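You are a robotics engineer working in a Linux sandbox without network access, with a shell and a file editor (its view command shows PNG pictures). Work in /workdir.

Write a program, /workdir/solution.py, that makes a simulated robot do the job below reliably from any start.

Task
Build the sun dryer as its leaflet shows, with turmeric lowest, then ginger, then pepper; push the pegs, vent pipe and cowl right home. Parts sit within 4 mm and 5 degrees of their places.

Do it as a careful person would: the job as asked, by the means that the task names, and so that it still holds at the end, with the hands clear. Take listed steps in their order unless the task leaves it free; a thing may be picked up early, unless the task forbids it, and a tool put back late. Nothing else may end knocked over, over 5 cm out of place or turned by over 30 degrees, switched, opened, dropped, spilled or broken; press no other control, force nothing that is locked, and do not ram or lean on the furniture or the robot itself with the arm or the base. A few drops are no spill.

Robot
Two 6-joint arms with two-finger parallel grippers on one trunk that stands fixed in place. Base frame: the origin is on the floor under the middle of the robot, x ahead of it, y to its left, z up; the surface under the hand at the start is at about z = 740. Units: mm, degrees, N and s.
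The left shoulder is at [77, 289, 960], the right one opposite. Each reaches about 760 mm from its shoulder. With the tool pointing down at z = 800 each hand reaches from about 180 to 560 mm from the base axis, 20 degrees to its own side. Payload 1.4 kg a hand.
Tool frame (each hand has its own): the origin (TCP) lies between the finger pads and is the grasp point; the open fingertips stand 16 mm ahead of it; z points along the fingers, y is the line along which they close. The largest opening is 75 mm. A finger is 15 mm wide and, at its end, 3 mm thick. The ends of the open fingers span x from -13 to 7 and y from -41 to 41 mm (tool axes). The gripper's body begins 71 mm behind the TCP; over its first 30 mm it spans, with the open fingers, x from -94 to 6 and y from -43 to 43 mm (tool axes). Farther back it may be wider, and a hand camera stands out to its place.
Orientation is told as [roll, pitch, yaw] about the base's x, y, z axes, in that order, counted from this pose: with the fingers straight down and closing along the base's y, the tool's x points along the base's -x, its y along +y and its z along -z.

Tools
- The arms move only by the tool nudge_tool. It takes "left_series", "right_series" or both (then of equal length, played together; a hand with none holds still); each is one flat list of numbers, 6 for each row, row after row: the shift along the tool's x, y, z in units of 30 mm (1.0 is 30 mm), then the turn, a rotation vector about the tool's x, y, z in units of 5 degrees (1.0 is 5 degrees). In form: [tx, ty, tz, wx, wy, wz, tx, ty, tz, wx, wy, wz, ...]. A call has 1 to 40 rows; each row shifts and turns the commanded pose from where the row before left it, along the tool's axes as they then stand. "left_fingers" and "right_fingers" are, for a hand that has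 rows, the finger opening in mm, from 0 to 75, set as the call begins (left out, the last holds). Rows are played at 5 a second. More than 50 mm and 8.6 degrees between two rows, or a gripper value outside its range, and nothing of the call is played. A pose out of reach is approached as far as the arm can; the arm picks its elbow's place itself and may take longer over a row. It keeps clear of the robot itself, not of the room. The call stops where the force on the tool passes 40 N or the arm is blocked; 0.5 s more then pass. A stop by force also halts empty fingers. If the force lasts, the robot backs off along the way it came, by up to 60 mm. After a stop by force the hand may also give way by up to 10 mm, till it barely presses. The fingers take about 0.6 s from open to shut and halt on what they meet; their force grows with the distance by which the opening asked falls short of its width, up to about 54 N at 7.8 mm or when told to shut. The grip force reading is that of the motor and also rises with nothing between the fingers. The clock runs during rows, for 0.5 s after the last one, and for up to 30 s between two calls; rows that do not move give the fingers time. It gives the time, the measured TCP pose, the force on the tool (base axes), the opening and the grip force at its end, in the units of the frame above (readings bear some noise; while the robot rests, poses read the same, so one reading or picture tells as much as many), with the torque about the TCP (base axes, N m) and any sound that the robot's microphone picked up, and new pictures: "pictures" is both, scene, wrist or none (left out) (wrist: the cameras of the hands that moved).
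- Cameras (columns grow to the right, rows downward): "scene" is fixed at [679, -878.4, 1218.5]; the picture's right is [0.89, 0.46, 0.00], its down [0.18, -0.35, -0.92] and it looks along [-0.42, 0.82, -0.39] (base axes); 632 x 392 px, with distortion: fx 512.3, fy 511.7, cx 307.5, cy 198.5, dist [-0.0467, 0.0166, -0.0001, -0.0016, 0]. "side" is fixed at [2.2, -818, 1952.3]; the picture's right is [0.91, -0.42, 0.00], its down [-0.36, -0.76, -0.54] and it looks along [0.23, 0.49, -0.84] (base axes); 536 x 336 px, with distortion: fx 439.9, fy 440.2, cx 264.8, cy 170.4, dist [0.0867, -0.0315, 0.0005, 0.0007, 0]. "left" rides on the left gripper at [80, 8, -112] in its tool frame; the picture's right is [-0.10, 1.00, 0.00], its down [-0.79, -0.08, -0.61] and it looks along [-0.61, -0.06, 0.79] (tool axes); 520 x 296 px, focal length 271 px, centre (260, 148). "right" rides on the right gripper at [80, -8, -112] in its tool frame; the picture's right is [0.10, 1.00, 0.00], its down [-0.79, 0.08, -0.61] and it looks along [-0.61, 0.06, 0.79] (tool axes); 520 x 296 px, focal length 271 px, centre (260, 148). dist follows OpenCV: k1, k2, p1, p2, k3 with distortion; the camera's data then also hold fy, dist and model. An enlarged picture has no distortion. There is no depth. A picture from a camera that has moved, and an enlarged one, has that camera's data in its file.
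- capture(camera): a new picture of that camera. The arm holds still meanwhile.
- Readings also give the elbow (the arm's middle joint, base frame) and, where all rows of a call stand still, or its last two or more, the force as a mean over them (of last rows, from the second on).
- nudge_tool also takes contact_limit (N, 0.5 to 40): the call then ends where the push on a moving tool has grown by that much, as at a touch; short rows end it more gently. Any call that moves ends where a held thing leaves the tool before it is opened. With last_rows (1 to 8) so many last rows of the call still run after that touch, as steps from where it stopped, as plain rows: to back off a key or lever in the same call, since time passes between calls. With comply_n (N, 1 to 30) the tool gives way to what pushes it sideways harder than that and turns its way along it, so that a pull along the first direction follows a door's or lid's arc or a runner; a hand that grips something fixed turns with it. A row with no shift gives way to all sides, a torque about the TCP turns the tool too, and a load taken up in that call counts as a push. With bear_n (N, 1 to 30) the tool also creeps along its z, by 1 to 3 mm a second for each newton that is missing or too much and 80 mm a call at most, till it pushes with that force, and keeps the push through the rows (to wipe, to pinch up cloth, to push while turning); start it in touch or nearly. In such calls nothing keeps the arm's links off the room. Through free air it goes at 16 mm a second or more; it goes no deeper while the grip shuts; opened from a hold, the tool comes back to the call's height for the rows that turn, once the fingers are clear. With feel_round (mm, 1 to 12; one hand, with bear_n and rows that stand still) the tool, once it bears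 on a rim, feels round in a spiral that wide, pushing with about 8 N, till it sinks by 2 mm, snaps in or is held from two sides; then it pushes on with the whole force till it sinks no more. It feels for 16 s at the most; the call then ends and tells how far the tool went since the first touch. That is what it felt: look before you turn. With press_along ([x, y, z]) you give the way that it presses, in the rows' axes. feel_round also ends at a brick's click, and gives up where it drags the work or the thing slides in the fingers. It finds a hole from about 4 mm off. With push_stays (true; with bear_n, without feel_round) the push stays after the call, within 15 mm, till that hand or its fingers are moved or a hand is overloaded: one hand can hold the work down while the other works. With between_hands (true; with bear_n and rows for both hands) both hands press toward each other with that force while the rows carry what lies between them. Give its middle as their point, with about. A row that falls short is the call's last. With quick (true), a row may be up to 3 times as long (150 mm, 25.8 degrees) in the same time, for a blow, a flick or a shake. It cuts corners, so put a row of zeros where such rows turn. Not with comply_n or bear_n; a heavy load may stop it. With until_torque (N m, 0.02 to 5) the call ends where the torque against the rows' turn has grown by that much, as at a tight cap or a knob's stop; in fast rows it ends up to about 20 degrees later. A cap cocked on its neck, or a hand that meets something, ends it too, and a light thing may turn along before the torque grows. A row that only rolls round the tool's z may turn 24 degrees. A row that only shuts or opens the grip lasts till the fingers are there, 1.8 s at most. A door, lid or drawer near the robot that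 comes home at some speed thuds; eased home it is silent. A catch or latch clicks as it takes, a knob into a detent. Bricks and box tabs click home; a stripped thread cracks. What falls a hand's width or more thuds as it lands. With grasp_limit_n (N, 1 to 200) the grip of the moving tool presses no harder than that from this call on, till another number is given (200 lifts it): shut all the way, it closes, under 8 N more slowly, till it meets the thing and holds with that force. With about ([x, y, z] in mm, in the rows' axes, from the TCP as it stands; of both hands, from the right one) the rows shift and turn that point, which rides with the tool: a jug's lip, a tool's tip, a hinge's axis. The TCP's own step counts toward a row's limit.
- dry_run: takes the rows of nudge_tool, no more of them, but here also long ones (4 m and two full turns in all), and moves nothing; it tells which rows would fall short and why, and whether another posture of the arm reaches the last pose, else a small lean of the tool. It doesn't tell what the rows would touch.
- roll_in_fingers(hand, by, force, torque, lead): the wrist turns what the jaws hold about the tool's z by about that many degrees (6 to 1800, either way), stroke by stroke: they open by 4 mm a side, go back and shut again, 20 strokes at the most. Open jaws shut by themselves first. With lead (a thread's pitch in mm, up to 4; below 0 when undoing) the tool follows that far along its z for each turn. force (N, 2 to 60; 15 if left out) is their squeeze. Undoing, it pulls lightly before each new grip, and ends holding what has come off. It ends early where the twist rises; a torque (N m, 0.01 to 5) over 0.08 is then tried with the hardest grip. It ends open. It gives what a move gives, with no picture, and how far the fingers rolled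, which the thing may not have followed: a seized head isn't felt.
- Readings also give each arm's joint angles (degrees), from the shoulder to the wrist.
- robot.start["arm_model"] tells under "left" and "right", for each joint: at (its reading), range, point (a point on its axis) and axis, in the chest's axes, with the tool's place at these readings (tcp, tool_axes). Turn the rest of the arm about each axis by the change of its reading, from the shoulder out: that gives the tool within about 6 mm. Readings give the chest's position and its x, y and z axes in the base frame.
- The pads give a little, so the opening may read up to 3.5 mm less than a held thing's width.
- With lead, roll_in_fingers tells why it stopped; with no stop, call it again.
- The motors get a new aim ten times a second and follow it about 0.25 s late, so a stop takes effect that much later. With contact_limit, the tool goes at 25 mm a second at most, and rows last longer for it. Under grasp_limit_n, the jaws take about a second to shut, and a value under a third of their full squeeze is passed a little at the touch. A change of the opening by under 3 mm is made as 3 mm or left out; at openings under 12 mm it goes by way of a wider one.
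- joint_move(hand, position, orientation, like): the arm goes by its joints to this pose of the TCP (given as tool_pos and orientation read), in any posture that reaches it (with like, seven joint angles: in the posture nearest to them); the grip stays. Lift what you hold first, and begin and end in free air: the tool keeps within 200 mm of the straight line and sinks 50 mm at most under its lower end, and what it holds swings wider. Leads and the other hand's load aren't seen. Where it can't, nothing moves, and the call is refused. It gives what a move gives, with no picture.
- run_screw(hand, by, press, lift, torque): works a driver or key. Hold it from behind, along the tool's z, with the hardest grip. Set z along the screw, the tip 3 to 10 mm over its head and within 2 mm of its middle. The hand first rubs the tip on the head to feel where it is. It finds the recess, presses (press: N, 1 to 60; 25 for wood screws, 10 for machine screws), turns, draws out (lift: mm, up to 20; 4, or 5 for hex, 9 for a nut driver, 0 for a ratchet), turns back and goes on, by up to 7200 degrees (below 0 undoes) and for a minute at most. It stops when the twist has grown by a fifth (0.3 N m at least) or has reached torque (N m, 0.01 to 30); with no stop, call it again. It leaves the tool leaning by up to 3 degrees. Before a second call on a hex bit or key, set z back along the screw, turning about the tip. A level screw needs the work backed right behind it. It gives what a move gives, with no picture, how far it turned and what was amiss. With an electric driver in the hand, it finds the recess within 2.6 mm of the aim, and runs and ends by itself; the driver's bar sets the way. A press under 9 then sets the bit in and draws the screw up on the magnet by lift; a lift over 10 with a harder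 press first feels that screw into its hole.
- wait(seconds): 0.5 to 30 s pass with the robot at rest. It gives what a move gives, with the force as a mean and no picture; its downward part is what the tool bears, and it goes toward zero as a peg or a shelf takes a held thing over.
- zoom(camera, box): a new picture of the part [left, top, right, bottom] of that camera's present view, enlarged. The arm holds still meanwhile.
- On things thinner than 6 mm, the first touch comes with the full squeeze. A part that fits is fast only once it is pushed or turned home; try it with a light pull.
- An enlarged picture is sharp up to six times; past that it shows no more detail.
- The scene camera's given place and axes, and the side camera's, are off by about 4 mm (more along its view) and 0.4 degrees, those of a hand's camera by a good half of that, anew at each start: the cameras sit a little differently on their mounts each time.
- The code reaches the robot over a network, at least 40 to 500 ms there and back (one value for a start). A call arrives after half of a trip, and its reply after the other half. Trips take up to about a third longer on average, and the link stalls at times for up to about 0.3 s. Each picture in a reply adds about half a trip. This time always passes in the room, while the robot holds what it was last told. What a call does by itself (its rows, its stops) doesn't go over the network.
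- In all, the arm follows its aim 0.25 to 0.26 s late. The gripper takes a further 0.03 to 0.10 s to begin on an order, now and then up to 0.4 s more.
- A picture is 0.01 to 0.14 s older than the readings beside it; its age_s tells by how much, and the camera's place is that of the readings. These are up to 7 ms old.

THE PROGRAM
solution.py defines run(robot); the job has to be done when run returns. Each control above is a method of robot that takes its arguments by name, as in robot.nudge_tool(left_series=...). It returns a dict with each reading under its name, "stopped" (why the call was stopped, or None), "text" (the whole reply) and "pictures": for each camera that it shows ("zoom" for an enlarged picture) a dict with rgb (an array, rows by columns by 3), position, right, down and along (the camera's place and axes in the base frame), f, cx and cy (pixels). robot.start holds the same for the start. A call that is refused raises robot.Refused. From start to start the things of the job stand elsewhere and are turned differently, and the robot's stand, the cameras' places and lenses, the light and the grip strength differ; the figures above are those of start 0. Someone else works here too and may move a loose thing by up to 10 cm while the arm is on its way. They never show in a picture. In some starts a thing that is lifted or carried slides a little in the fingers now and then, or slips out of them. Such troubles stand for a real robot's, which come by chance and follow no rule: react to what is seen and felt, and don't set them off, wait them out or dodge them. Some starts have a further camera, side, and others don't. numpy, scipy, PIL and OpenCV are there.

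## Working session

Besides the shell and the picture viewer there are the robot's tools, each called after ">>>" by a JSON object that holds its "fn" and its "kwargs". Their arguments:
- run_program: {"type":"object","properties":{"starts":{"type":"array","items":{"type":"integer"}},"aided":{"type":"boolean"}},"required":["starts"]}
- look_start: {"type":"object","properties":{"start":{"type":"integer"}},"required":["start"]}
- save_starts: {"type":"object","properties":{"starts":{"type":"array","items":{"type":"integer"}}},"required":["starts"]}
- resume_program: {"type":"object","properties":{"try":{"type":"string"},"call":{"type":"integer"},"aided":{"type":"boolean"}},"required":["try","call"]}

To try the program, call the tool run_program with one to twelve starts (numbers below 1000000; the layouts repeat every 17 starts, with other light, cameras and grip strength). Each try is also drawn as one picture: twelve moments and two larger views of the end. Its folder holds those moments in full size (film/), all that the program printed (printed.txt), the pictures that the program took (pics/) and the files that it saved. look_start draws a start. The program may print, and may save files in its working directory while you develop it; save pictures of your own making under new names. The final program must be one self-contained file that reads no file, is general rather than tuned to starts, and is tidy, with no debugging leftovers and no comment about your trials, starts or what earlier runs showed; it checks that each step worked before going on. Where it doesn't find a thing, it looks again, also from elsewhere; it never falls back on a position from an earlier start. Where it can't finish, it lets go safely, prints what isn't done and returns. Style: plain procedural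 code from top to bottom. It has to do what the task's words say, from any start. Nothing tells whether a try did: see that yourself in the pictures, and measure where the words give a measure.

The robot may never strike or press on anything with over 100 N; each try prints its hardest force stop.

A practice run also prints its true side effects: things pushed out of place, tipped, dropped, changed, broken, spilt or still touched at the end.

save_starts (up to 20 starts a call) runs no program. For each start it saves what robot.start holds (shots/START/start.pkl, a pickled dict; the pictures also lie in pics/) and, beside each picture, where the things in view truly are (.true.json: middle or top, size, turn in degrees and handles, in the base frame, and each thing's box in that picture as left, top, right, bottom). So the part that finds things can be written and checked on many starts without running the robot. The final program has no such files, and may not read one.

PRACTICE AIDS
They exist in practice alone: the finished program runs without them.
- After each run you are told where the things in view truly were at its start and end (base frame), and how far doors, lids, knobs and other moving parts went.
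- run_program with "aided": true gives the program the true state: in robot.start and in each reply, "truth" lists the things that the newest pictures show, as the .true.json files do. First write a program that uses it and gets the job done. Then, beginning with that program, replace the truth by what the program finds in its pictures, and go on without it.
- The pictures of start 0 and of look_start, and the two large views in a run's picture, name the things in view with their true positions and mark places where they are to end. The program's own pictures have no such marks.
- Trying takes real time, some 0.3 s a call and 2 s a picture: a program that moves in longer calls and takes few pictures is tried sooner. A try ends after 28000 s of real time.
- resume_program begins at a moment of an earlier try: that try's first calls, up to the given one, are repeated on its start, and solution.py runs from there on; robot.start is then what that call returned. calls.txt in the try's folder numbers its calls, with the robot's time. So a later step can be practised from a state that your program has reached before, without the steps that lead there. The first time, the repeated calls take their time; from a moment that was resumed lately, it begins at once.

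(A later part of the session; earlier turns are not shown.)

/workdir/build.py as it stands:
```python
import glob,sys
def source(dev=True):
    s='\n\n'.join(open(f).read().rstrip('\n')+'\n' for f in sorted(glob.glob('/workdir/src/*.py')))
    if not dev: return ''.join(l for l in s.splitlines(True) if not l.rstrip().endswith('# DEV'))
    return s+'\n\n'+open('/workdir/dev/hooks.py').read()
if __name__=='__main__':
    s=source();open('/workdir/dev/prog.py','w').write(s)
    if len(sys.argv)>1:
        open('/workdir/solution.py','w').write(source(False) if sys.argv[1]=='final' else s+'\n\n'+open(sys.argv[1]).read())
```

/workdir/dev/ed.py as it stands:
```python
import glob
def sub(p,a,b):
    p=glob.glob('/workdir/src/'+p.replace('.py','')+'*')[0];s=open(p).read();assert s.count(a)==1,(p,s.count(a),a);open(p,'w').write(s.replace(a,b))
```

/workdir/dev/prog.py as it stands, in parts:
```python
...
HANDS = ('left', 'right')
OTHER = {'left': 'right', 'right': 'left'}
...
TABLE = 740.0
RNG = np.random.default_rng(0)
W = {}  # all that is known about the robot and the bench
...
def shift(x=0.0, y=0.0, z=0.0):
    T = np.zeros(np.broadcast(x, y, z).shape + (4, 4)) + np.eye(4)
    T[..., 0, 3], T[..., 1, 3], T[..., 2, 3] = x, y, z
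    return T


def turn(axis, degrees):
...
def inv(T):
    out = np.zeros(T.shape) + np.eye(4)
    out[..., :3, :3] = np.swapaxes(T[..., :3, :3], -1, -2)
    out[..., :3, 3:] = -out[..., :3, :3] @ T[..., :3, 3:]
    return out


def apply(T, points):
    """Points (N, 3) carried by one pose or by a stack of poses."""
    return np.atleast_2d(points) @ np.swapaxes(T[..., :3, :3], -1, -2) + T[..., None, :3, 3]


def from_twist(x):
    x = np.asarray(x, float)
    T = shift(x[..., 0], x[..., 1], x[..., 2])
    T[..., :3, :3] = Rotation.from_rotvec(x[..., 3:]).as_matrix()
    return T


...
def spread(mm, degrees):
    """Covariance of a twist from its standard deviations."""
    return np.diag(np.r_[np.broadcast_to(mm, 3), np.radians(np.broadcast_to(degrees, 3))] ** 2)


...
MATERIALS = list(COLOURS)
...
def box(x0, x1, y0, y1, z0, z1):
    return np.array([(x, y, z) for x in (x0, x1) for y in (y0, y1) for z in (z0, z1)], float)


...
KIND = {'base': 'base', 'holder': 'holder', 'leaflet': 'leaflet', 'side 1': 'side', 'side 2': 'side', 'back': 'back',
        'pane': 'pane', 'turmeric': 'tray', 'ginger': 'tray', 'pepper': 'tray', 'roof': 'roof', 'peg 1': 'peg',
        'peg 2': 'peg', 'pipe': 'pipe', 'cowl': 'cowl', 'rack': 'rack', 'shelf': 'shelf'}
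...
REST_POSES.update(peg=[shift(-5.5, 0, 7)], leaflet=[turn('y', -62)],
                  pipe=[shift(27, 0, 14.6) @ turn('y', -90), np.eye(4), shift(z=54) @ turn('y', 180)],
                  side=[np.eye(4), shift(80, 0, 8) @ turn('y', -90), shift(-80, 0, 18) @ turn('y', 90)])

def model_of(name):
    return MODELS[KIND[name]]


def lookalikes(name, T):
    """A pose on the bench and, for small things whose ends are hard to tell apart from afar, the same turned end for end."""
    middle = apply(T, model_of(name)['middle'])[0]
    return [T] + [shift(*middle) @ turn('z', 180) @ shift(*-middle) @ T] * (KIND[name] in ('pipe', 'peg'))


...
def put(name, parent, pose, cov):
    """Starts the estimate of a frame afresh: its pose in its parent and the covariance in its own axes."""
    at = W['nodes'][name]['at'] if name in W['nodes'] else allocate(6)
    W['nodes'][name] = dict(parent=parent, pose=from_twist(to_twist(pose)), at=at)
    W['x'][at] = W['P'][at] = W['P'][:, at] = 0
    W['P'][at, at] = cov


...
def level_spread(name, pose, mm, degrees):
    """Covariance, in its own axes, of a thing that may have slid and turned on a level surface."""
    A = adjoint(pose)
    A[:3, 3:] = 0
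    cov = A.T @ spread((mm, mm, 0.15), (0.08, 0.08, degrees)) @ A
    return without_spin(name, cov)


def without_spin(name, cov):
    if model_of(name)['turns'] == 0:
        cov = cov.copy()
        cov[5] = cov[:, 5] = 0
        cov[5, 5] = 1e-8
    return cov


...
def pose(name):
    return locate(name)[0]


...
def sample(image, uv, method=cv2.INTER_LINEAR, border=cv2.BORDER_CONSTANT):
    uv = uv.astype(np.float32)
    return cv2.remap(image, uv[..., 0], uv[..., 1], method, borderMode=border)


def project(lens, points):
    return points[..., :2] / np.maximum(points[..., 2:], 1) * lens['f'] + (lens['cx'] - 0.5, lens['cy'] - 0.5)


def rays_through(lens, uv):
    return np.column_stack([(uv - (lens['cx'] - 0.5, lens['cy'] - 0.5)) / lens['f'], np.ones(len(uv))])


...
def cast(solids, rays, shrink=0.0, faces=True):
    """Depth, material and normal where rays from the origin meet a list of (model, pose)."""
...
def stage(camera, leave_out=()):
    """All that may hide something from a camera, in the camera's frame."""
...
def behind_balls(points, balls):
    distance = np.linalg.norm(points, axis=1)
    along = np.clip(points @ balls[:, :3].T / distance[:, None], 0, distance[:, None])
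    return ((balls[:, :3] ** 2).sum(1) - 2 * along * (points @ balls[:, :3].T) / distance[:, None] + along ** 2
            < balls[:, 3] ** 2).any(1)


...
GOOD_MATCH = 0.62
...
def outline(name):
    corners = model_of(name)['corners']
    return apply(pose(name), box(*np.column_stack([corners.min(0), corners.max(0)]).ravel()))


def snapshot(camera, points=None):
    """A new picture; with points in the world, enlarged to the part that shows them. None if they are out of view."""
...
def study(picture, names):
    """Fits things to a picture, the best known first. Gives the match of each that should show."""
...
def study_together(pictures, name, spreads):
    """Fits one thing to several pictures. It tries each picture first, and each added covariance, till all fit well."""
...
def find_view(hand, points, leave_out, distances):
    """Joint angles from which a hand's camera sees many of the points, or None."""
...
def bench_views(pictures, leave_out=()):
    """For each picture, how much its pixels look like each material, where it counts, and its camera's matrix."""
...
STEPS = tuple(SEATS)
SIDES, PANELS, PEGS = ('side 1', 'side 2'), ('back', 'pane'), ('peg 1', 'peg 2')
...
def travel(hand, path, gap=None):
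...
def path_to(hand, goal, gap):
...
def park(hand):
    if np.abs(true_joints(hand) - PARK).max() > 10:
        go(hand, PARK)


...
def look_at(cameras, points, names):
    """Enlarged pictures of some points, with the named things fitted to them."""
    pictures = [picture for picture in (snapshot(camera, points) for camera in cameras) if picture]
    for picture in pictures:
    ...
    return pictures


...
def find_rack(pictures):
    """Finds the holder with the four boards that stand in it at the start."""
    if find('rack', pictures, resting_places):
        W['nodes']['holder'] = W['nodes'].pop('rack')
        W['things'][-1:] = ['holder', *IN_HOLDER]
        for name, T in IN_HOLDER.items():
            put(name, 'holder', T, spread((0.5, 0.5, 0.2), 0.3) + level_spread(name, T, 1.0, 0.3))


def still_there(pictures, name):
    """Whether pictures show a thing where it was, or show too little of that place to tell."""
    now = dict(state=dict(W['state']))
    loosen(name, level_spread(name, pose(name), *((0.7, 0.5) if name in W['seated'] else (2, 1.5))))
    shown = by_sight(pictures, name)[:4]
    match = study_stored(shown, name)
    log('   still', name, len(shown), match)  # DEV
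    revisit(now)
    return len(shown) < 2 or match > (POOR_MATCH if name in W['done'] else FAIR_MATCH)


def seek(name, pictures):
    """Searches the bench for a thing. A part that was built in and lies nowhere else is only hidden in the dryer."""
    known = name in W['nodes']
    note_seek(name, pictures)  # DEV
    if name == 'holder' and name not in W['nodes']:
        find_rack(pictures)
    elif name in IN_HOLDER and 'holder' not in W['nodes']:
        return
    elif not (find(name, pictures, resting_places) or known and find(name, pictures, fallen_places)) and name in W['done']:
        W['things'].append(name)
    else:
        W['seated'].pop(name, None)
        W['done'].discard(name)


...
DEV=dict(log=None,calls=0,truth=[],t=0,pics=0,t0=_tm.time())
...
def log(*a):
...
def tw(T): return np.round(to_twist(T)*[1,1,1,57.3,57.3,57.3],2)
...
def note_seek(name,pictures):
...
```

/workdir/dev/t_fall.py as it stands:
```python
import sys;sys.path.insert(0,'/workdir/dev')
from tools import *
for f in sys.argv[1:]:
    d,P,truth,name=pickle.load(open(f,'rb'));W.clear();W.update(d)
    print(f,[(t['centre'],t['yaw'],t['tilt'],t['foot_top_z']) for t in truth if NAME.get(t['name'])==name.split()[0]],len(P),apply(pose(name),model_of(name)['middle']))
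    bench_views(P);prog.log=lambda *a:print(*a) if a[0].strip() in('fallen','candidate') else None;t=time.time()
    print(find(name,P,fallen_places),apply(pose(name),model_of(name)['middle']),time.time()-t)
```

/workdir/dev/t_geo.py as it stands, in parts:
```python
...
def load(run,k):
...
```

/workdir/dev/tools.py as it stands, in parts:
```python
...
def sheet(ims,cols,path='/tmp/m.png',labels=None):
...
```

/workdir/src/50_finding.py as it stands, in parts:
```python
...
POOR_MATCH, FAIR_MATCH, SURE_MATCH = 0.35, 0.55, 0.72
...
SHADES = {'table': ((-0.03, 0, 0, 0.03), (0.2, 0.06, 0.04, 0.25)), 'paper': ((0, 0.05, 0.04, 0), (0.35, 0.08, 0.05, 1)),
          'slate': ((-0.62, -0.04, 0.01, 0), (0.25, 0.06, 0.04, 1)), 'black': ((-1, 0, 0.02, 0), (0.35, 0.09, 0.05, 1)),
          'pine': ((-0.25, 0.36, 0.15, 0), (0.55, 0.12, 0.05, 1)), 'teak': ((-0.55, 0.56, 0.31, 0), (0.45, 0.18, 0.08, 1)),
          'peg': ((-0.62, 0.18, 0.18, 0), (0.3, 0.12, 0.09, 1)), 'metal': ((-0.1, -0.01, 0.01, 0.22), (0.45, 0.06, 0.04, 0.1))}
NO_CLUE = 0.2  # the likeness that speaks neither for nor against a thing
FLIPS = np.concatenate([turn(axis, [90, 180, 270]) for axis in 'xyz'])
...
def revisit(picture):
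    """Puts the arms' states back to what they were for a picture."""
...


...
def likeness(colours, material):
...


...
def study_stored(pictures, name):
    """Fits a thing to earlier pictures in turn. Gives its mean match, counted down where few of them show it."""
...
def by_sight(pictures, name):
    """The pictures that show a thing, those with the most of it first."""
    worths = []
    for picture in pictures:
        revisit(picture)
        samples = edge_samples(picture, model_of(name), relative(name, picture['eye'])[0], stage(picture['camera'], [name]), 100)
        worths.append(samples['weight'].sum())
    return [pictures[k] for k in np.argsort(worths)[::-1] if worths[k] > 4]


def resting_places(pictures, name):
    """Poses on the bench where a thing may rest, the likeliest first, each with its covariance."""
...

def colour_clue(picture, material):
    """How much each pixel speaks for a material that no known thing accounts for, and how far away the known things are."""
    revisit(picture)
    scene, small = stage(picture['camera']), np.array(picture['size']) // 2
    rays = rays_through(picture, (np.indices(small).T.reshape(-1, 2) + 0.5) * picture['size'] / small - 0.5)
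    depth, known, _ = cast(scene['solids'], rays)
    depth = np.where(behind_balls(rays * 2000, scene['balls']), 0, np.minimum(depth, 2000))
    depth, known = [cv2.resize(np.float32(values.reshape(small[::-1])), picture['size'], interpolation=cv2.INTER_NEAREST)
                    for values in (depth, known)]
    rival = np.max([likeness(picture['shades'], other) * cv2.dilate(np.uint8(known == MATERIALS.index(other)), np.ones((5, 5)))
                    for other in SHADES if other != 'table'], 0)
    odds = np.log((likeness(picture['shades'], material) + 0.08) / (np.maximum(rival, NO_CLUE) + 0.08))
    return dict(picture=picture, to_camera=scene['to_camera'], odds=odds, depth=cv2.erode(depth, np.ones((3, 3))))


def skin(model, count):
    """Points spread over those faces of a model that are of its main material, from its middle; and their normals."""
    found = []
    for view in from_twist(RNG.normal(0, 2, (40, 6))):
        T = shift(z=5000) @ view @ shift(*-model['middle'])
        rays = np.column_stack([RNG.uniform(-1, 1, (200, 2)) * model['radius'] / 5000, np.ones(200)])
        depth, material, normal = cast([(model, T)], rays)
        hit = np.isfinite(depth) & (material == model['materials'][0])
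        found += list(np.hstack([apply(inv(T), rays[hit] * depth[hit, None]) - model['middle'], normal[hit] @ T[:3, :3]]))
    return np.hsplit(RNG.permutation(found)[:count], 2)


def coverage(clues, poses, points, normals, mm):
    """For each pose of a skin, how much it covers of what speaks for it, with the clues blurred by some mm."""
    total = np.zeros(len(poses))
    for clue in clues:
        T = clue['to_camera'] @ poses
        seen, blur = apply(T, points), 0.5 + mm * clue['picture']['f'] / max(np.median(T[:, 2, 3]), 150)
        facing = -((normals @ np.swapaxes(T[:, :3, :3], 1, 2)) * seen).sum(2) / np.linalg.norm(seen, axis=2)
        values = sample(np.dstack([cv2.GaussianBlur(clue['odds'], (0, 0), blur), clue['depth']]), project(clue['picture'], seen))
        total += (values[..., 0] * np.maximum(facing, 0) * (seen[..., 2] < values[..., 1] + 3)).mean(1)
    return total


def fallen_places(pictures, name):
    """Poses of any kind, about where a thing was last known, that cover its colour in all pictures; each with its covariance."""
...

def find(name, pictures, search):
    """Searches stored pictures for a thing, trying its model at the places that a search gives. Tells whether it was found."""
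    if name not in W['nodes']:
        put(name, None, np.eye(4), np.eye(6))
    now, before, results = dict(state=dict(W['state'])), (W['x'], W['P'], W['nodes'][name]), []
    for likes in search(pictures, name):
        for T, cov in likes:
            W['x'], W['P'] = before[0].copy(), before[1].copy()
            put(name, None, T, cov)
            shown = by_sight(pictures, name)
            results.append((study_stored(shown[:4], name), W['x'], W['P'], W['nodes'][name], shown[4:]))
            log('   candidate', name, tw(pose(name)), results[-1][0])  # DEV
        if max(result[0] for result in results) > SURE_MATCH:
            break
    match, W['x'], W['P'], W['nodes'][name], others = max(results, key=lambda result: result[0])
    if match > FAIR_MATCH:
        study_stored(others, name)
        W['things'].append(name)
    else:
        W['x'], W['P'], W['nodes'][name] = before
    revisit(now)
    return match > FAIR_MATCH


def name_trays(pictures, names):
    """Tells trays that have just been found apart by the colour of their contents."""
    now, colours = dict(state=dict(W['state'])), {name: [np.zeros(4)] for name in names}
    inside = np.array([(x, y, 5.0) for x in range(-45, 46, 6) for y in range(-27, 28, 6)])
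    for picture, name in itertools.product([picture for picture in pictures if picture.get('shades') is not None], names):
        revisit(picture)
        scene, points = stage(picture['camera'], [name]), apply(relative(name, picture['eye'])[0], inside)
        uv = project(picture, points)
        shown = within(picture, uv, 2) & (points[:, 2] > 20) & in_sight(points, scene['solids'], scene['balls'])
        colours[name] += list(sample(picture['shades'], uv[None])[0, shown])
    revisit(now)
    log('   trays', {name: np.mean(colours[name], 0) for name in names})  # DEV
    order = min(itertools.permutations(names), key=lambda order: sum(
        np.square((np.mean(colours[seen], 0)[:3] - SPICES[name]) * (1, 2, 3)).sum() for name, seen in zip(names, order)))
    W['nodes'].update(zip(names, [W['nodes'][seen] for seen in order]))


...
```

```bash
cd /workdir; python3 - <<'E'
s=open('src/50_finding.py').read()
a=s.index('def colour_clue');b=s.index('def find(name')
new='''def colour_clue(picture, materials):
    """How much each pixel speaks for some materials and not for a known thing, and how far away the known things are."""
    revisit(picture)
    scene, small = stage(picture['camera']), np.array(picture['size']) // 2
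    rays = rays_through(picture, (np.indices(small).T.reshape(-1, 2) + 0.5) * picture['size'] / small - 0.5)
    depth, known, _ = cast(scene['solids'], rays)
    depth = np.where(behind_balls(rays * 2000, scene['balls']), 0, np.minimum(depth, 2000))
    depth, known = [cv2.resize(np.float32(values.reshape(small[::-1])), picture['size'], interpolation=cv2.INTER_NEAREST)
                    for values in (depth, known)]
    rival = np.max([likeness(picture['shades'], other) * cv2.dilate(np.uint8(known == MATERIALS.index(other)), np.ones((5, 5)))
                    for other in SHADES if other != 'table'], 0)
    odds = [np.log((likeness(picture['shades'], material) + 0.08) / (np.maximum(rival, NO_CLUE) + 0.08)) for material in materials]
    return dict(picture=picture, to_camera=scene['to_camera'], odds=np.dstack(odds), depth=cv2.erode(depth, np.ones((3, 3))))


def skin(model, count):
    """Points spread evenly over a model's faces, from its middle, with their normals and materials."""
    grid, views = (np.arange(3000)[:, None] * (0.7549, 0.5698) % 1 * 2 - 1) * model['radius'], []
    for view in np.concatenate([turn('x', [0, 90, 180, 270]), turn('y', [90, 270])]):
        T = shift(z=5000) @ view @ shift(*-model['middle'])
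        rays = np.column_stack([grid / 5000, np.ones(len(grid))])
        depth, material, normal = cast([(model, T)], rays)
        views.append(np.column_stack([apply(inv(T), rays * np.minimum(depth, 1e4)[:, None]) - model['middle'], normal @ T[:3, :3], material]))
    found = np.stack(views, 1).reshape(-1, 7)
    found = found[np.isin(found[:, 6], [MATERIALS.index(material) for material in SHADES if material != 'table'])][:count]
    materials, index = np.unique(found[:, 6].astype(int), return_inverse=True)
    return dict(points=found[:, :3], normals=found[:, 3:6], index=index, materials=[MATERIALS[k] for k in materials])


def coverage(clues, poses, faces, mm):
    """For each pose of a skin, how much it covers of what speaks for it, with the clues blurred by some mm."""
    total = np.minimum(apply(poses, faces['points'])[..., 2].min(1) - TABLE, 0) / 30
    for clue in clues:
        T = clue['to_camera'] @ poses
        seen, blur = apply(T, faces['points']), 0.5 + mm * clue['picture']['f'] / max(np.median(T[:, 2, 3]), 150)
        facing = -((faces['normals'] @ np.swapaxes(T[:, :3, :3], 1, 2)) * seen).sum(2) / np.linalg.norm(seen, axis=2)
        values = sample(np.dstack([cv2.GaussianBlur(clue['odds'], (0, 0), blur), clue['depth']]), project(clue['picture'], seen))
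        odds = values[:, np.arange(len(faces['index'])), faces['index']]
        total += (odds * np.maximum(facing, 0) * (seen[..., 2] < values[..., -1] + 3)).mean(1)
    return total


def fallen_places(pictures, name):
    """Poses of any kind, about where a thing was last known, that cover its colours in the pictures; each with its covariance."""
    model, last, count, found = model_of(name), pose(name), 3000, []
    middle, faces, drop = apply(last, model['middle'])[0], skin(model, 160), max(outline(name)[:, 2].min() - TABLE, 35)
    clues = [colour_clue(picture, faces['materials']) for picture in pictures[:16] if picture.get('shades') is not None]
    for lean in (0.15, 0.5, 0.5, 2, 2, 2, 2):
        poses = from_twist(np.column_stack([middle + RNG.normal(0, 35 + 20 * lean, (count, 3)), RNG.normal(0, lean, (count, 3))]))
        poses[:, :3, :3] = poses[:, :3, :3] @ last[:3, :3]
        poses[:, 2, 3] += TABLE + RNG.random(count) ** 2 * drop - apply(poses, faces['points'])[..., 2].min(1)
        for mm in np.geomspace(25, 1.5, 18):
            scores = coverage(clues, poses, faces, mm / 5)
            best = poses[np.argsort(-scores)[:40]]
            steps = RNG.normal(0, mm, (400, 6)) * np.repeat([0.8, 1.4 / model['radius']], 3) * RNG.random((400, 1))
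            parents = np.concatenate([best[(40 * RNG.random(400 - 10 * len(FLIPS)) ** 2).astype(int)], *[best[0] @ FLIPS] * 10])
            poses = np.concatenate([best, parents @ from_twist(steps)])
        upside_down = name in PANELS and poses[0, 2, 2] < 0
        found.append((scores.max(), poses[0] @ turn('x', 180 * upside_down) @ shift(*-model['middle'])))
        log('   fallen', lean, scores.max(), tw(poses[0]))  # DEV
    for _, T in sorted(found, key=lambda place: -place[0])[:3]:
        yield [(like, without_spin(name, spread(3, 200 / model['radius']))) for like in lookalikes(name, T)]


'''
open('src/50_finding.py','w').write(s[:a]+new+s[b:])
E
python3 build.py; python3 dev/t_fall.py runs/038_start128/seek_*
```

```text
runs/038_start128/seek_0082_pane.pkl [([463.0, -517.0, 834.0], -12.0, 0, [772.0, 896.0])] 15 [[ 459.18 -519.12  931.25]]
   fallen 0.15 0.4799922449170112 [ 461.11 -511.99  832.81 -174.06   24.98   -0.76]
   fallen 0.5 0.4699438234740582 [ 458.39 -515.02  833.46 -178.23   22.1    -0.19]
   fallen 0.5 0.4789492093708274 [ 461.02 -511.66  833.14 -173.95   25.07   -1.11]
   fallen 2 0.1680492567848486 [ 461.28 -545.6   815.15 -150.88  -17.48  -13.42]
   fallen 2 0.0 [ 354.59 -839.57  919.13   22.28 -104.8   -46.65]
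   fallen 2 0.0 [ 454.27 -811.97  888.74   43.27   56.32    2.83]
   fallen 2 -0.010363655840110664 [ 382.1  -698.47  957.37   51.88   57.93   13.79]
   candidate pane [ 459.13 -513.97  771.51   -0.01   -0.04  -11.9 ] 0.795887138602043
True [[ 459.07 -513.95  833.44]] 16.116090059280396
runs/038_start128/seek_0171_side1.pkl [([505.0, -198.0, 781.0], 6.0, 90, [740.0, 823.0]), ([478.0, -398.0, 832.0], 88.0, 0, [752.0, 912.0])] 15 [[ 419.19 -307.8   897.18]]
   fallen 0.15 1.274357996774215 [ 494.72 -235.91  769.14   54.52   87.3   -82.37]
   fallen 0.5 1.1308318066780298 [ 494.54 -207.4   767.93  -13.44  113.83   25.19]
   fallen 0.5 1.40664349578986 [ 492.21 -200.28  769.29  -63.3    86.42   85.67]
   fallen 2 1.198547496528313 [ 481.45 -211.72  777.95   90.07   19.12 -140.33]
   fallen 2 1.1318636163023226 [ 498.99 -208.46  762.39  -17.4   108.     28.97]
   fallen 2 1.4086093361798966 [ 491.51 -200.88  769.85  -61.83   86.32   86.36]
   fallen 2 1.2741376663246697 [ 494.32 -234.99  769.89   54.42   87.94  -81.67]
   candidate side 1 [ 503.4  -278.53  776.35  -60.68   85.46   91.3 ] 0.8478771002215404
True [[ 493.39 -199.26  771.88]] 17.147099018096924
runs/038_start128/seek_0220_pipe.pkl [([512.0, 127.0, 755.0], -9.0, 90, [738.0, 772.0])] 15 [[464.45 -13.17 823.49]]
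   fallen 0.15 2.4211254533214537 [506.2  128.66 754.39 -71.84  57.1   45.51]
   fallen 0.5 2.427919698325185 [505.99 127.8  754.54 -70.13  62.97  50.64]
   fallen 0.5 2.4216185239175507 [506.38 128.64 754.07 -71.42  59.44  45.48]
   fallen 2 2.4249873880914232 [505.6  127.57 754.52 -69.35  64.13  51.74]
   fallen 2 2.4276760842369076 [506.15 127.72 754.54 -69.5   62.88  51.64]
   fallen 2 2.3949642153267985 [505.6  127.68 754.6  -60.28  74.03  64.87]
   fallen 2 2.426347943996303 [506.08 128.48 754.57 -73.38  56.76  44.43]
   candidate pipe [501.74 101.61 755.41 -70.54  64.07  49.76] 0.8617900544756214
   candidate pipe [508.55 156.04 760.35  70.49  86.14 -77.25] 0.7489683117301212
True [[506.37 128.41 754.57]] 14.094061613082886
```

```bash
cd /workdir; cat > /tmp/t.py <<'E'
import sys;sys.path.insert(0,'/workdir/dev')
from tools import *
d,P,truth,name=pickle.load(open('runs/038_start128/seek_0171_side1.pkl','rb'));W.clear();W.update(d);bench_views(P)
m=model_of(name);F=skin(m,160);print(F['materials'],np.bincount(F['index']),F['normals'].mean(0));clues=[colour_clue(p,F['materials']) for p in P if p.get('shades') is not None]
f=lambda v:from_twist(np.array(v)/[1,1,1,57.3,57.3,57.3])
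T=np.array([f([504.85,-277.53,777.14,-76.24,-54.14,-46.18])@shift(*m['middle']),f([491.51,-200.88,769.85,-61.83,86.32,86.36])])
for mm in(.1,1,3): print(coverage(clues,T,F,mm))
ims=[]
for c in clues[3:6]+clues[10:13]:
    p=c['picture'];uv=project(p,apply(c['to_camera']@T[0],F['points']));x,y=np.clip(uv.mean(0).astype(int)-60,0,np.array(p['size'])-120)
    o=np.uint8(np.clip(128+90*np.dstack([c['odds'][...,0],c['odds'][...,1],c['odds'][...,1]]),0,255))
    ims.append(cv2.resize(o[y:y+120,x:x+120],None,fx=2,fy=2))
sheet(ims,6)
E
python3 /tmp/t.py
```

```text
['pine', 'teak'] [ 15 145] [-0.02  0.01 -0.01]
[1.33 1.42]
[1.26 1.36]
[1.1  1.21]
```

View /tmp/m.png

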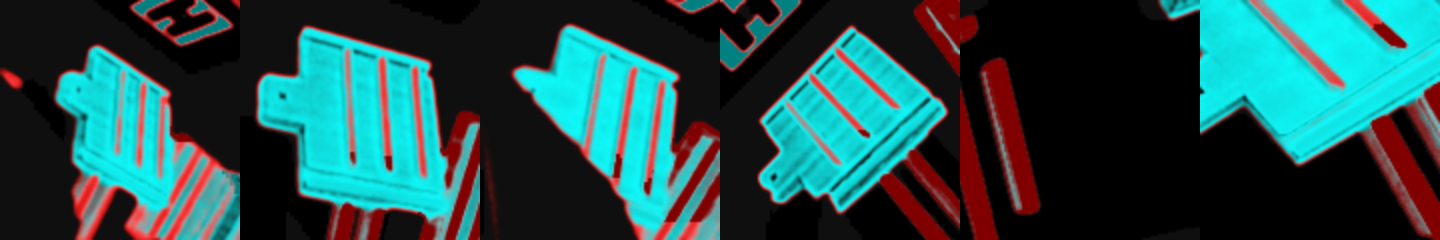

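```bash
cd /workdir; python3 - <<'E'
import sys;sys.path.insert(0,'dev')
from ed import sub
s=open('src/50_finding.py').read()
a=s.index('def colour_clue');b=s.index('def name_trays')
new='''def colour_clue(picture, material):
    """How much each pixel speaks for a material and not for a known thing, and how far away the known things are."""
    revisit(picture)
    scene, small = stage(picture['camera']), np.array(picture['size']) // 2
    rays = rays_through(picture, (np.indices(small).T.reshape(-1, 2) + 0.5) * picture['size'] / small - 0.5)
    depth, known, _ = cast(scene['solids'], rays)
    depth = np.where(behind_balls(rays * 2000, scene['balls']), 0, np.minimum(depth, 2000))
    depth, known = [cv2.resize(np.float32(values.reshape(small[::-1])), picture['size'], interpolation=cv2.INTER_NEAREST)
                    for values in (depth, known)]
    rival = np.max([likeness(picture['shades'], other) * cv2.dilate(np.uint8(known == MATERIALS.index(other)), np.ones((5, 5)))
                    for other in SHADES if other != 'table'], 0)
    odds = np.log((likeness(picture['shades'], material) + 0.08) / (np.maximum(rival, NO_CLUE) + 0.08))
    return dict(picture=picture, to_camera=scene['to_camera'], odds=odds, depth=cv2.erode(depth, np.ones((3, 3))))


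def skin(model, count):
    """Points spread evenly over those faces of a model that are of its main material, from its middle; and their normals."""
    grid, views = (np.arange(3000)[:, None] * (0.7549, 0.5698) % 1 * 2 - 1) * model['radius'], []
    rays = np.column_stack([grid / 5000, np.ones(len(grid))])
    for view in np.concatenate([turn('x', [0, 90, 180, 270]), turn('y', [90, 270])]):
        depth, material, normal = cast([(model, shift(z=5000) @ view @ shift(*-model['middle']))], rays)
        points = rays * np.minimum(depth, 1e4)[:, None] - (0, 0, 5000)
        views.append(np.column_stack([points @ view[:3, :3], normal @ view[:3, :3], material]))
    found = np.stack(views, 1).reshape(-1, 7)
    return np.hsplit(found[found[:, 6] == model['materials'][0]][:count, :6], 2)


def coverage(clues, poses, points, normals, mm):
    """For each pose of a skin, how much it covers of what speaks for it, with the clues blurred by some mm."""
    total = np.minimum(apply(poses, points)[..., 2].min(1) - TABLE, 0) / 30
    for clue in clues:
        T = clue['to_camera'] @ poses
        seen, blur = apply(T, points), 0.5 + mm * clue['picture']['f'] / max(np.median(T[:, 2, 3]), 150)
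        facing = -((normals @ np.swapaxes(T[:, :3, :3], 1, 2)) * seen).sum(2) / np.linalg.norm(seen, axis=2)
        values = sample(np.dstack([cv2.GaussianBlur(clue['odds'], (0, 0), blur), clue['depth']]), project(clue['picture'], seen))
        total += (values[..., 0] * np.maximum(facing, 0) * (seen[..., 2] < values[..., 1] + 3)).mean(1)
    return total


def fallen_places(pictures, name, last):
    """Poses of any kind, about the last one known, that cover a thing's colour in the pictures; each with its covariance."""
    model, count, found = model_of(name), 3000, []
    middle, (points, normals) = apply(last, model['middle'])[0], skin(model, 160)
    clues = [colour_clue(picture, model['solids'][0][0]) for picture in pictures[:18] if picture.get('shades') is not None]
    for lean in (0.15, 0.5, 0.5, 2, 2, 2, 2):
        poses = from_twist(np.column_stack([middle + RNG.normal(0, 35 + 20 * lean, (count, 3)), RNG.normal(0, lean, (count, 3))]))
        poses[:, :3, :3] = poses[:, :3, :3] @ last[:3, :3]
        heights = RNG.random(count) ** 2 * max(apply(last, model['corners'])[:, 2].min() - TABLE, 35)
        poses[:, 2, 3] += TABLE + heights - apply(poses, points)[..., 2].min(1)
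        for mm in np.geomspace(25, 1.5, 18):
            scores = coverage(clues, poses, points, normals, mm / 5)
            best = poses[np.argsort(-scores)[:40]]
            steps = RNG.normal(0, mm, (400, 6)) * np.repeat([0.8, 1.4 / model['radius']], 3) * RNG.random((400, 1))
            parents = np.concatenate([best[(40 * RNG.random(400 - 10 * len(FLIPS)) ** 2).astype(int)], *[best[0] @ FLIPS] * 10])
            poses = np.concatenate([best, parents @ from_twist(steps)])
        upside_down = name in PANELS and poses[0, 2, 2] < 0
        found.append((scores.max(), poses[0] @ turn('x', 180 * upside_down) @ shift(*-model['middle'])))
        log('   fallen', lean, scores.max(), tw(poses[0]))  # DEV
    for _, T in sorted(found, key=lambda place: -place[0])[:3]:
        yield [(like, without_spin(name, spread(3, 200 / model['radius']))) for like in lookalikes(name, T)]


def find(name, pictures):
    """Searches stored pictures for a thing: at rest on the bench or, if it was lost, in any pose. Tells whether it was found."""
    lost = name in W['nodes']
    if not lost:
        put(name, None, np.eye(4), np.eye(6))
    now, before, results = dict(state=dict(W['state'])), (W['x'], W['P'], W['nodes'][name]), []
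    for likes in itertools.chain(resting_places(pictures, name), fallen_places(pictures, name, pose(name)) if lost else ()):
        for T, cov in likes:
            W['x'], W['P'] = before[0].copy(), before[1].copy()
            put(name, None, T, cov)
            shown, worth = by_sight(pictures, name)
            match = study_stored(shown[:4], name)
            results.append((match + 0.1 * np.log(worth + 1), match, W['x'], W['P'], W['nodes'][name], shown[4:]))
            log('   candidate', name, tw(pose(name)), match, worth)  # DEV
        W['x'], W['P'], W['nodes'][name] = before
        if max(result[1] for result in results) > SURE_MATCH:
            break
    results = [result for result in results if result[1] > FAIR_MATCH]
    if results:
        _, _, W['x'], W['P'], W['nodes'][name], others = max(results, key=lambda result: result[0])
        study_stored(others, name)
        W['things'].append(name)
    elif not lost:
        del W['nodes'][name]
    revisit(now)
    return bool(results)


'''
open('src/50_finding.py','w').write(s[:a]+new+s[b:])
sub('50_finding','''    """The pictures that show a thing, those with the most of it first."""''','''    """The pictures that show a thing, those with the most of it first; and how much of its edges they show."""''')
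sub('50_finding','''    return [pictures[k] for k in np.argsort(worths)[::-1] if worths[k] > 4]''','''    return [pictures[k] for k in np.argsort(worths)[::-1] if worths[k] > 4], sum(worths)''')
sub('90_job','''by_sight(pictures, name)[:4]''','''by_sight(pictures, name)[0][:4]''')
sub('20_models','''                  pipe=[shift(27, 0, 14.6) @ turn('y', -90), np.eye(4), shift(z=54) @ turn('y', 180)],
                  side=[np.eye(4), shift(80, 0, 8) @ turn('y', -90), shift(-80, 0, 18) @ turn('y', 90)])''','''                  pipe=[shift(27, 0, 14.6) @ turn('y', -90), np.eye(4), shift(z=54) @ turn('y', 180)])''')
sub('20_models','''    """A pose on the bench and, for small things whose ends are hard to tell apart from afar, the same turned end for end."""
    middle = apply(T, model_of(name)['middle'])[0]
    return [T] + [shift(*middle) @ turn('z', 180) @ shift(*-middle) @ T] * (KIND[name] in ('pipe', 'peg'))''','''    """A pose and, for things whose ends or faces are hard to tell apart from afar, the same turned round."""
    turned = {'pipe': shift(z=54) @ turn('x', 180), 'peg': shift(11) @ turn('z', 180), 'side': turn('z', 180)}
    return [T, T @ turned[KIND[name]]] if KIND[name] in turned else [T]''')
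sub('90_job','''    if find('rack', pictures, resting_places):''','''    if find('rack', pictures):''')
sub('90_job','''    known = name in W['nodes']
''','')
sub('90_job','''    elif not (find(name, pictures, resting_places) or known and find(name, pictures, fallen_places)) and name in W['done']:''','''    elif not find(name, pictures) and name in W['done']:''')
E
sed -i 's/find(name,P,fallen_places)/find(name,P)/' dev/t_fall.py; python3 build.py; python3 dev/t_fall.py runs/038_start128/seek_* | grep -v "fallen"
```

```text
runs/038_start128/seek_0082_pane.pkl [([463.0, -517.0, 834.0], -12.0, 0, [772.0, 896.0])] 15 [[ 459.18 -519.12  931.25]]
   candidate pane [ 475.18 -592.31  740.03    0.     -0.    -13.39] 0.6567481396984921 419.41825815143415
   candidate pane [376.   285.   740.    -0.    -0.   -90.01] 0.2888686519823206 841.9375217078289
   candidate pane [ 476.05 -592.55  740.03   -0.     -0.01  -13.68] 0.6485965148280838 397.31263655189935
   candidate pane [379.   306.   740.    -0.    -0.   -90.01] 0.3395877950215362 925.95306357459
   candidate pane [373.   264.   740.    -0.    -0.   -96.01] 0.13330988184243844 886.446845801209
   candidate pane [ 490.73 -610.84  740.01    0.      0.    -11.28] 0.6028915270076415 428.63995176973424
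   candidate pane [ 458.88 -514.18  771.54   -0.     -0.03  -11.92] 0.7915653526174073 563.3395849303928
True [[ 458.83 -514.17  833.47]] 17.32231879234314
runs/038_start128/seek_0171_side1.pkl [([505.0, -198.0, 781.0], 6.0, 90, [740.0, 823.0]), ([478.0, -398.0, 832.0], 88.0, 0, [752.0, 912.0])] 15 [[ 419.19 -307.8   897.18]]
   candidate side 1 [394. 330. 740.   0.   0.   0.] 0.3442315036352366 457.7064444845496
   candidate side 1 [394.   330.   740.     0.     0.   180.01] 0.27040450907545643 758.1011294907089
   candidate side 1 [424.   486.   740.     0.     0.   180.01] 0.38351370220962155 652.5277050475515
   candidate side 1 [424. 486. 740.   0.   0.  -0.] 0.3923494322045532 344.59100797804365
   candidate side 1 [ 130.   -426.    740.      0.      0.    156.01] 0.18534712942968495 154.44210302811297
   candidate side 1 [ 127.23 -424.77  740.      0.      0.01   -0.31] 0.4182747715545375 362.3413195873321
   candidate side 1 [394. 294. 740.   0.   0.   0.] 0.3252449477140821 439.8244041549082
   candidate side 1 [394.   294.   740.     0.     0.   180.01] 0.31484803057238103 734.9493383369422
   candidate side 1 [400. 360. 740.   0.   0. -12.] 0.27546664424214856 557.2166829046362
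   candidate side 1 [400.   360.   740.     0.     0.   168.01] 0.3002869968309062 642.3723548779154
   candidate side 1 [388. 264. 740.   0.   0.  -6.] 0.32393068478054815 497.7505375773116
   candidate side 1 [388.   264.   740.     0.     0.   174.01] 0.2799764297640012 652.4214922755936
   candidate side 1 [ 504.15 -279.31  776.77  -76.15  -53.99  -46.28] 0.8617792690685975 1410.041819080382
   candidate side 1 [ 504.37 -279.21  776.4   -60.63   85.48   91.36] 0.8494118191908 543.8492309375819
True [[ 498.5  -199.58  781.2 ]] 17.818602085113525
runs/038_start128/seek_0220_pipe.pkl [([512.0, 127.0, 755.0], -9.0, 90, [738.0, 772.0])] 15 [[464.45 -13.17 823.49]]
   candidate pipe [508.51 156.47 754.63  66.87 -70.82  66.85] 0.6865921210043092 460.46274783847366
   candidate pipe [501.54 102.07 754.6  -76.15 -64.58 -76.15] 0.870383745829044 464.1352486024851
True [[505.96 128.67 754.59]] 1.9154596328735352
```

```bash
cd /workdir; python3 - <<'E'
import sys;sys.path.insert(0,'dev')
from ed import sub
sub('80_skills','''def pass_through(hand''','''def go_to_view(hand, points, leave_out, distances):
    """Takes a hand to where its camera sees many of the points. Tells whether it found such a place."""
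    view = find_view(hand, points, leave_out, distances)
    path = None if view is None else path_to(hand, view, 12)
    if path:
        travel(hand, path, 12)
    return bool(path)


def pass_through(hand''')
sub('80_skills','''    view = find_view(OTHER[hand], points, [name], (200, 380)) if helper else None
    path = path_to(OTHER[hand], view, 12) if view is not None else None
    if path:
        travel(OTHER[hand], path, 12)
    pictures = look_at(['scene', hand] + [OTHER[hand]] * bool(path), points, [])
''','''    helper = helper and go_to_view(OTHER[hand], points, [name], (200, 380))
    pictures = look_at(['scene', hand] + [OTHER[hand]] * helper, points, [])
''')
sub('80_skills',"""'helper', bool(path))""","""'helper', helper)""")
sub('80_skills','''def check_place(name, pictures):''','''def lose(name):
    """Notes that a thing is no longer where it was known, and keeps the arms off that part of the bench."""
    (x0, y0, _), (x1, y1, top) = outline(name).min(0), outline(name).max(0)
    W['unseen'].append((x0 - 100, x1 + 100, y0 - 100, y1 + 100, 0, min(top, TABLE + 195), 0))
    W['things'].remove(name)


def check_place(name, pictures):''')
sub('80_skills','''    if max(matches, default=1) < GOOD_MATCH and W['nodes'][name]['parent'] is None:
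        for T in lookalikes(name, before)[::-1]:
            put(name, None, T, level_spread(name, T, 4, 4))
            if max(study_together(pictures, name, spreads[:1]), default=0) > GOOD_MATCH:
                break
    raise''','''    if max(matches, default=1) < GOOD_MATCH:
        lose(name)
    raise''')
sub('90_job','''            W['held'][hand] = None
            W['things'].remove(name)
''','''            W['held'][hand] = None
            lose(name)
''')
sub('90_job','''def find_rack(''','''def close_pictures(name):
    """Pictures from several sides of the place where a thing was last known."""
    x, y, _ = outline(name).mean(0)
    hand, pictures = HANDS[int(y < 0)], []
    for _ in range(4):
        if go_to_view(hand, box(x - 80, x + 80, y - 80, y + 80, TABLE + 20, TABLE + 120), [], (280, 450)):
            pictures.append(snapshot(hand))
            study(pictures[-1], W['things'])
    park(hand)
    return pictures


def find_rack(''')
sub('90_job','''    note_seek(name, pictures)  # DEV
''','''    if name in STEPS and name in W['nodes']:
        pictures = close_pictures(name) + pictures
    note_seek(name, pictures)  # DEV
''')
sub('90_job','''                W['things'].remove(name)
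            if name not in W['things']:''','''                lose(name)
            if name not in W['things']:''')
sub('90_job','''    for scatter in (0, 12, 20):''','''    for scatter in (6 * bool(W['setbacks']), 12, 20):''')
E
grep -n "lookalikes" src/*.py; python3 build.py
```

```text
src/20_models.py:163:def lookalikes(name, T):
src/50_finding.py:147:                       for like in lookalikes(name, T @ turn('z', 180 * flipped))])
src/50_finding.py:210:        yield [(like, without_spin(name, spread(3, 200 / model['radius']))) for like in lookalikes(name, T)]
```

```bash
cd /workdir; python3 - <<'E'
import sys;sys.path.insert(0,'dev')
from ed import sub
sub('80_skills','''    if max(matches, default=1) < GOOD_MATCH:
        lose(name)
    raise''','''    if max(matches, default=1) < GOOD_MATCH:
        for T in lookalikes(name, before)[::-1] if W['nodes'][name]['parent'] is None else ():
            put(name, None, T, level_spread(name, T, 4, 4))
            if max(study_together(pictures, name, spreads[:1]), default=0) > GOOD_MATCH:
                break
        else:
            lose(name)
    raise''')
E
cat dev/few.py; python3 build.py dev/few.py; python3 -c "import solution"
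```

```text
MOST_SETBACKS=5
```

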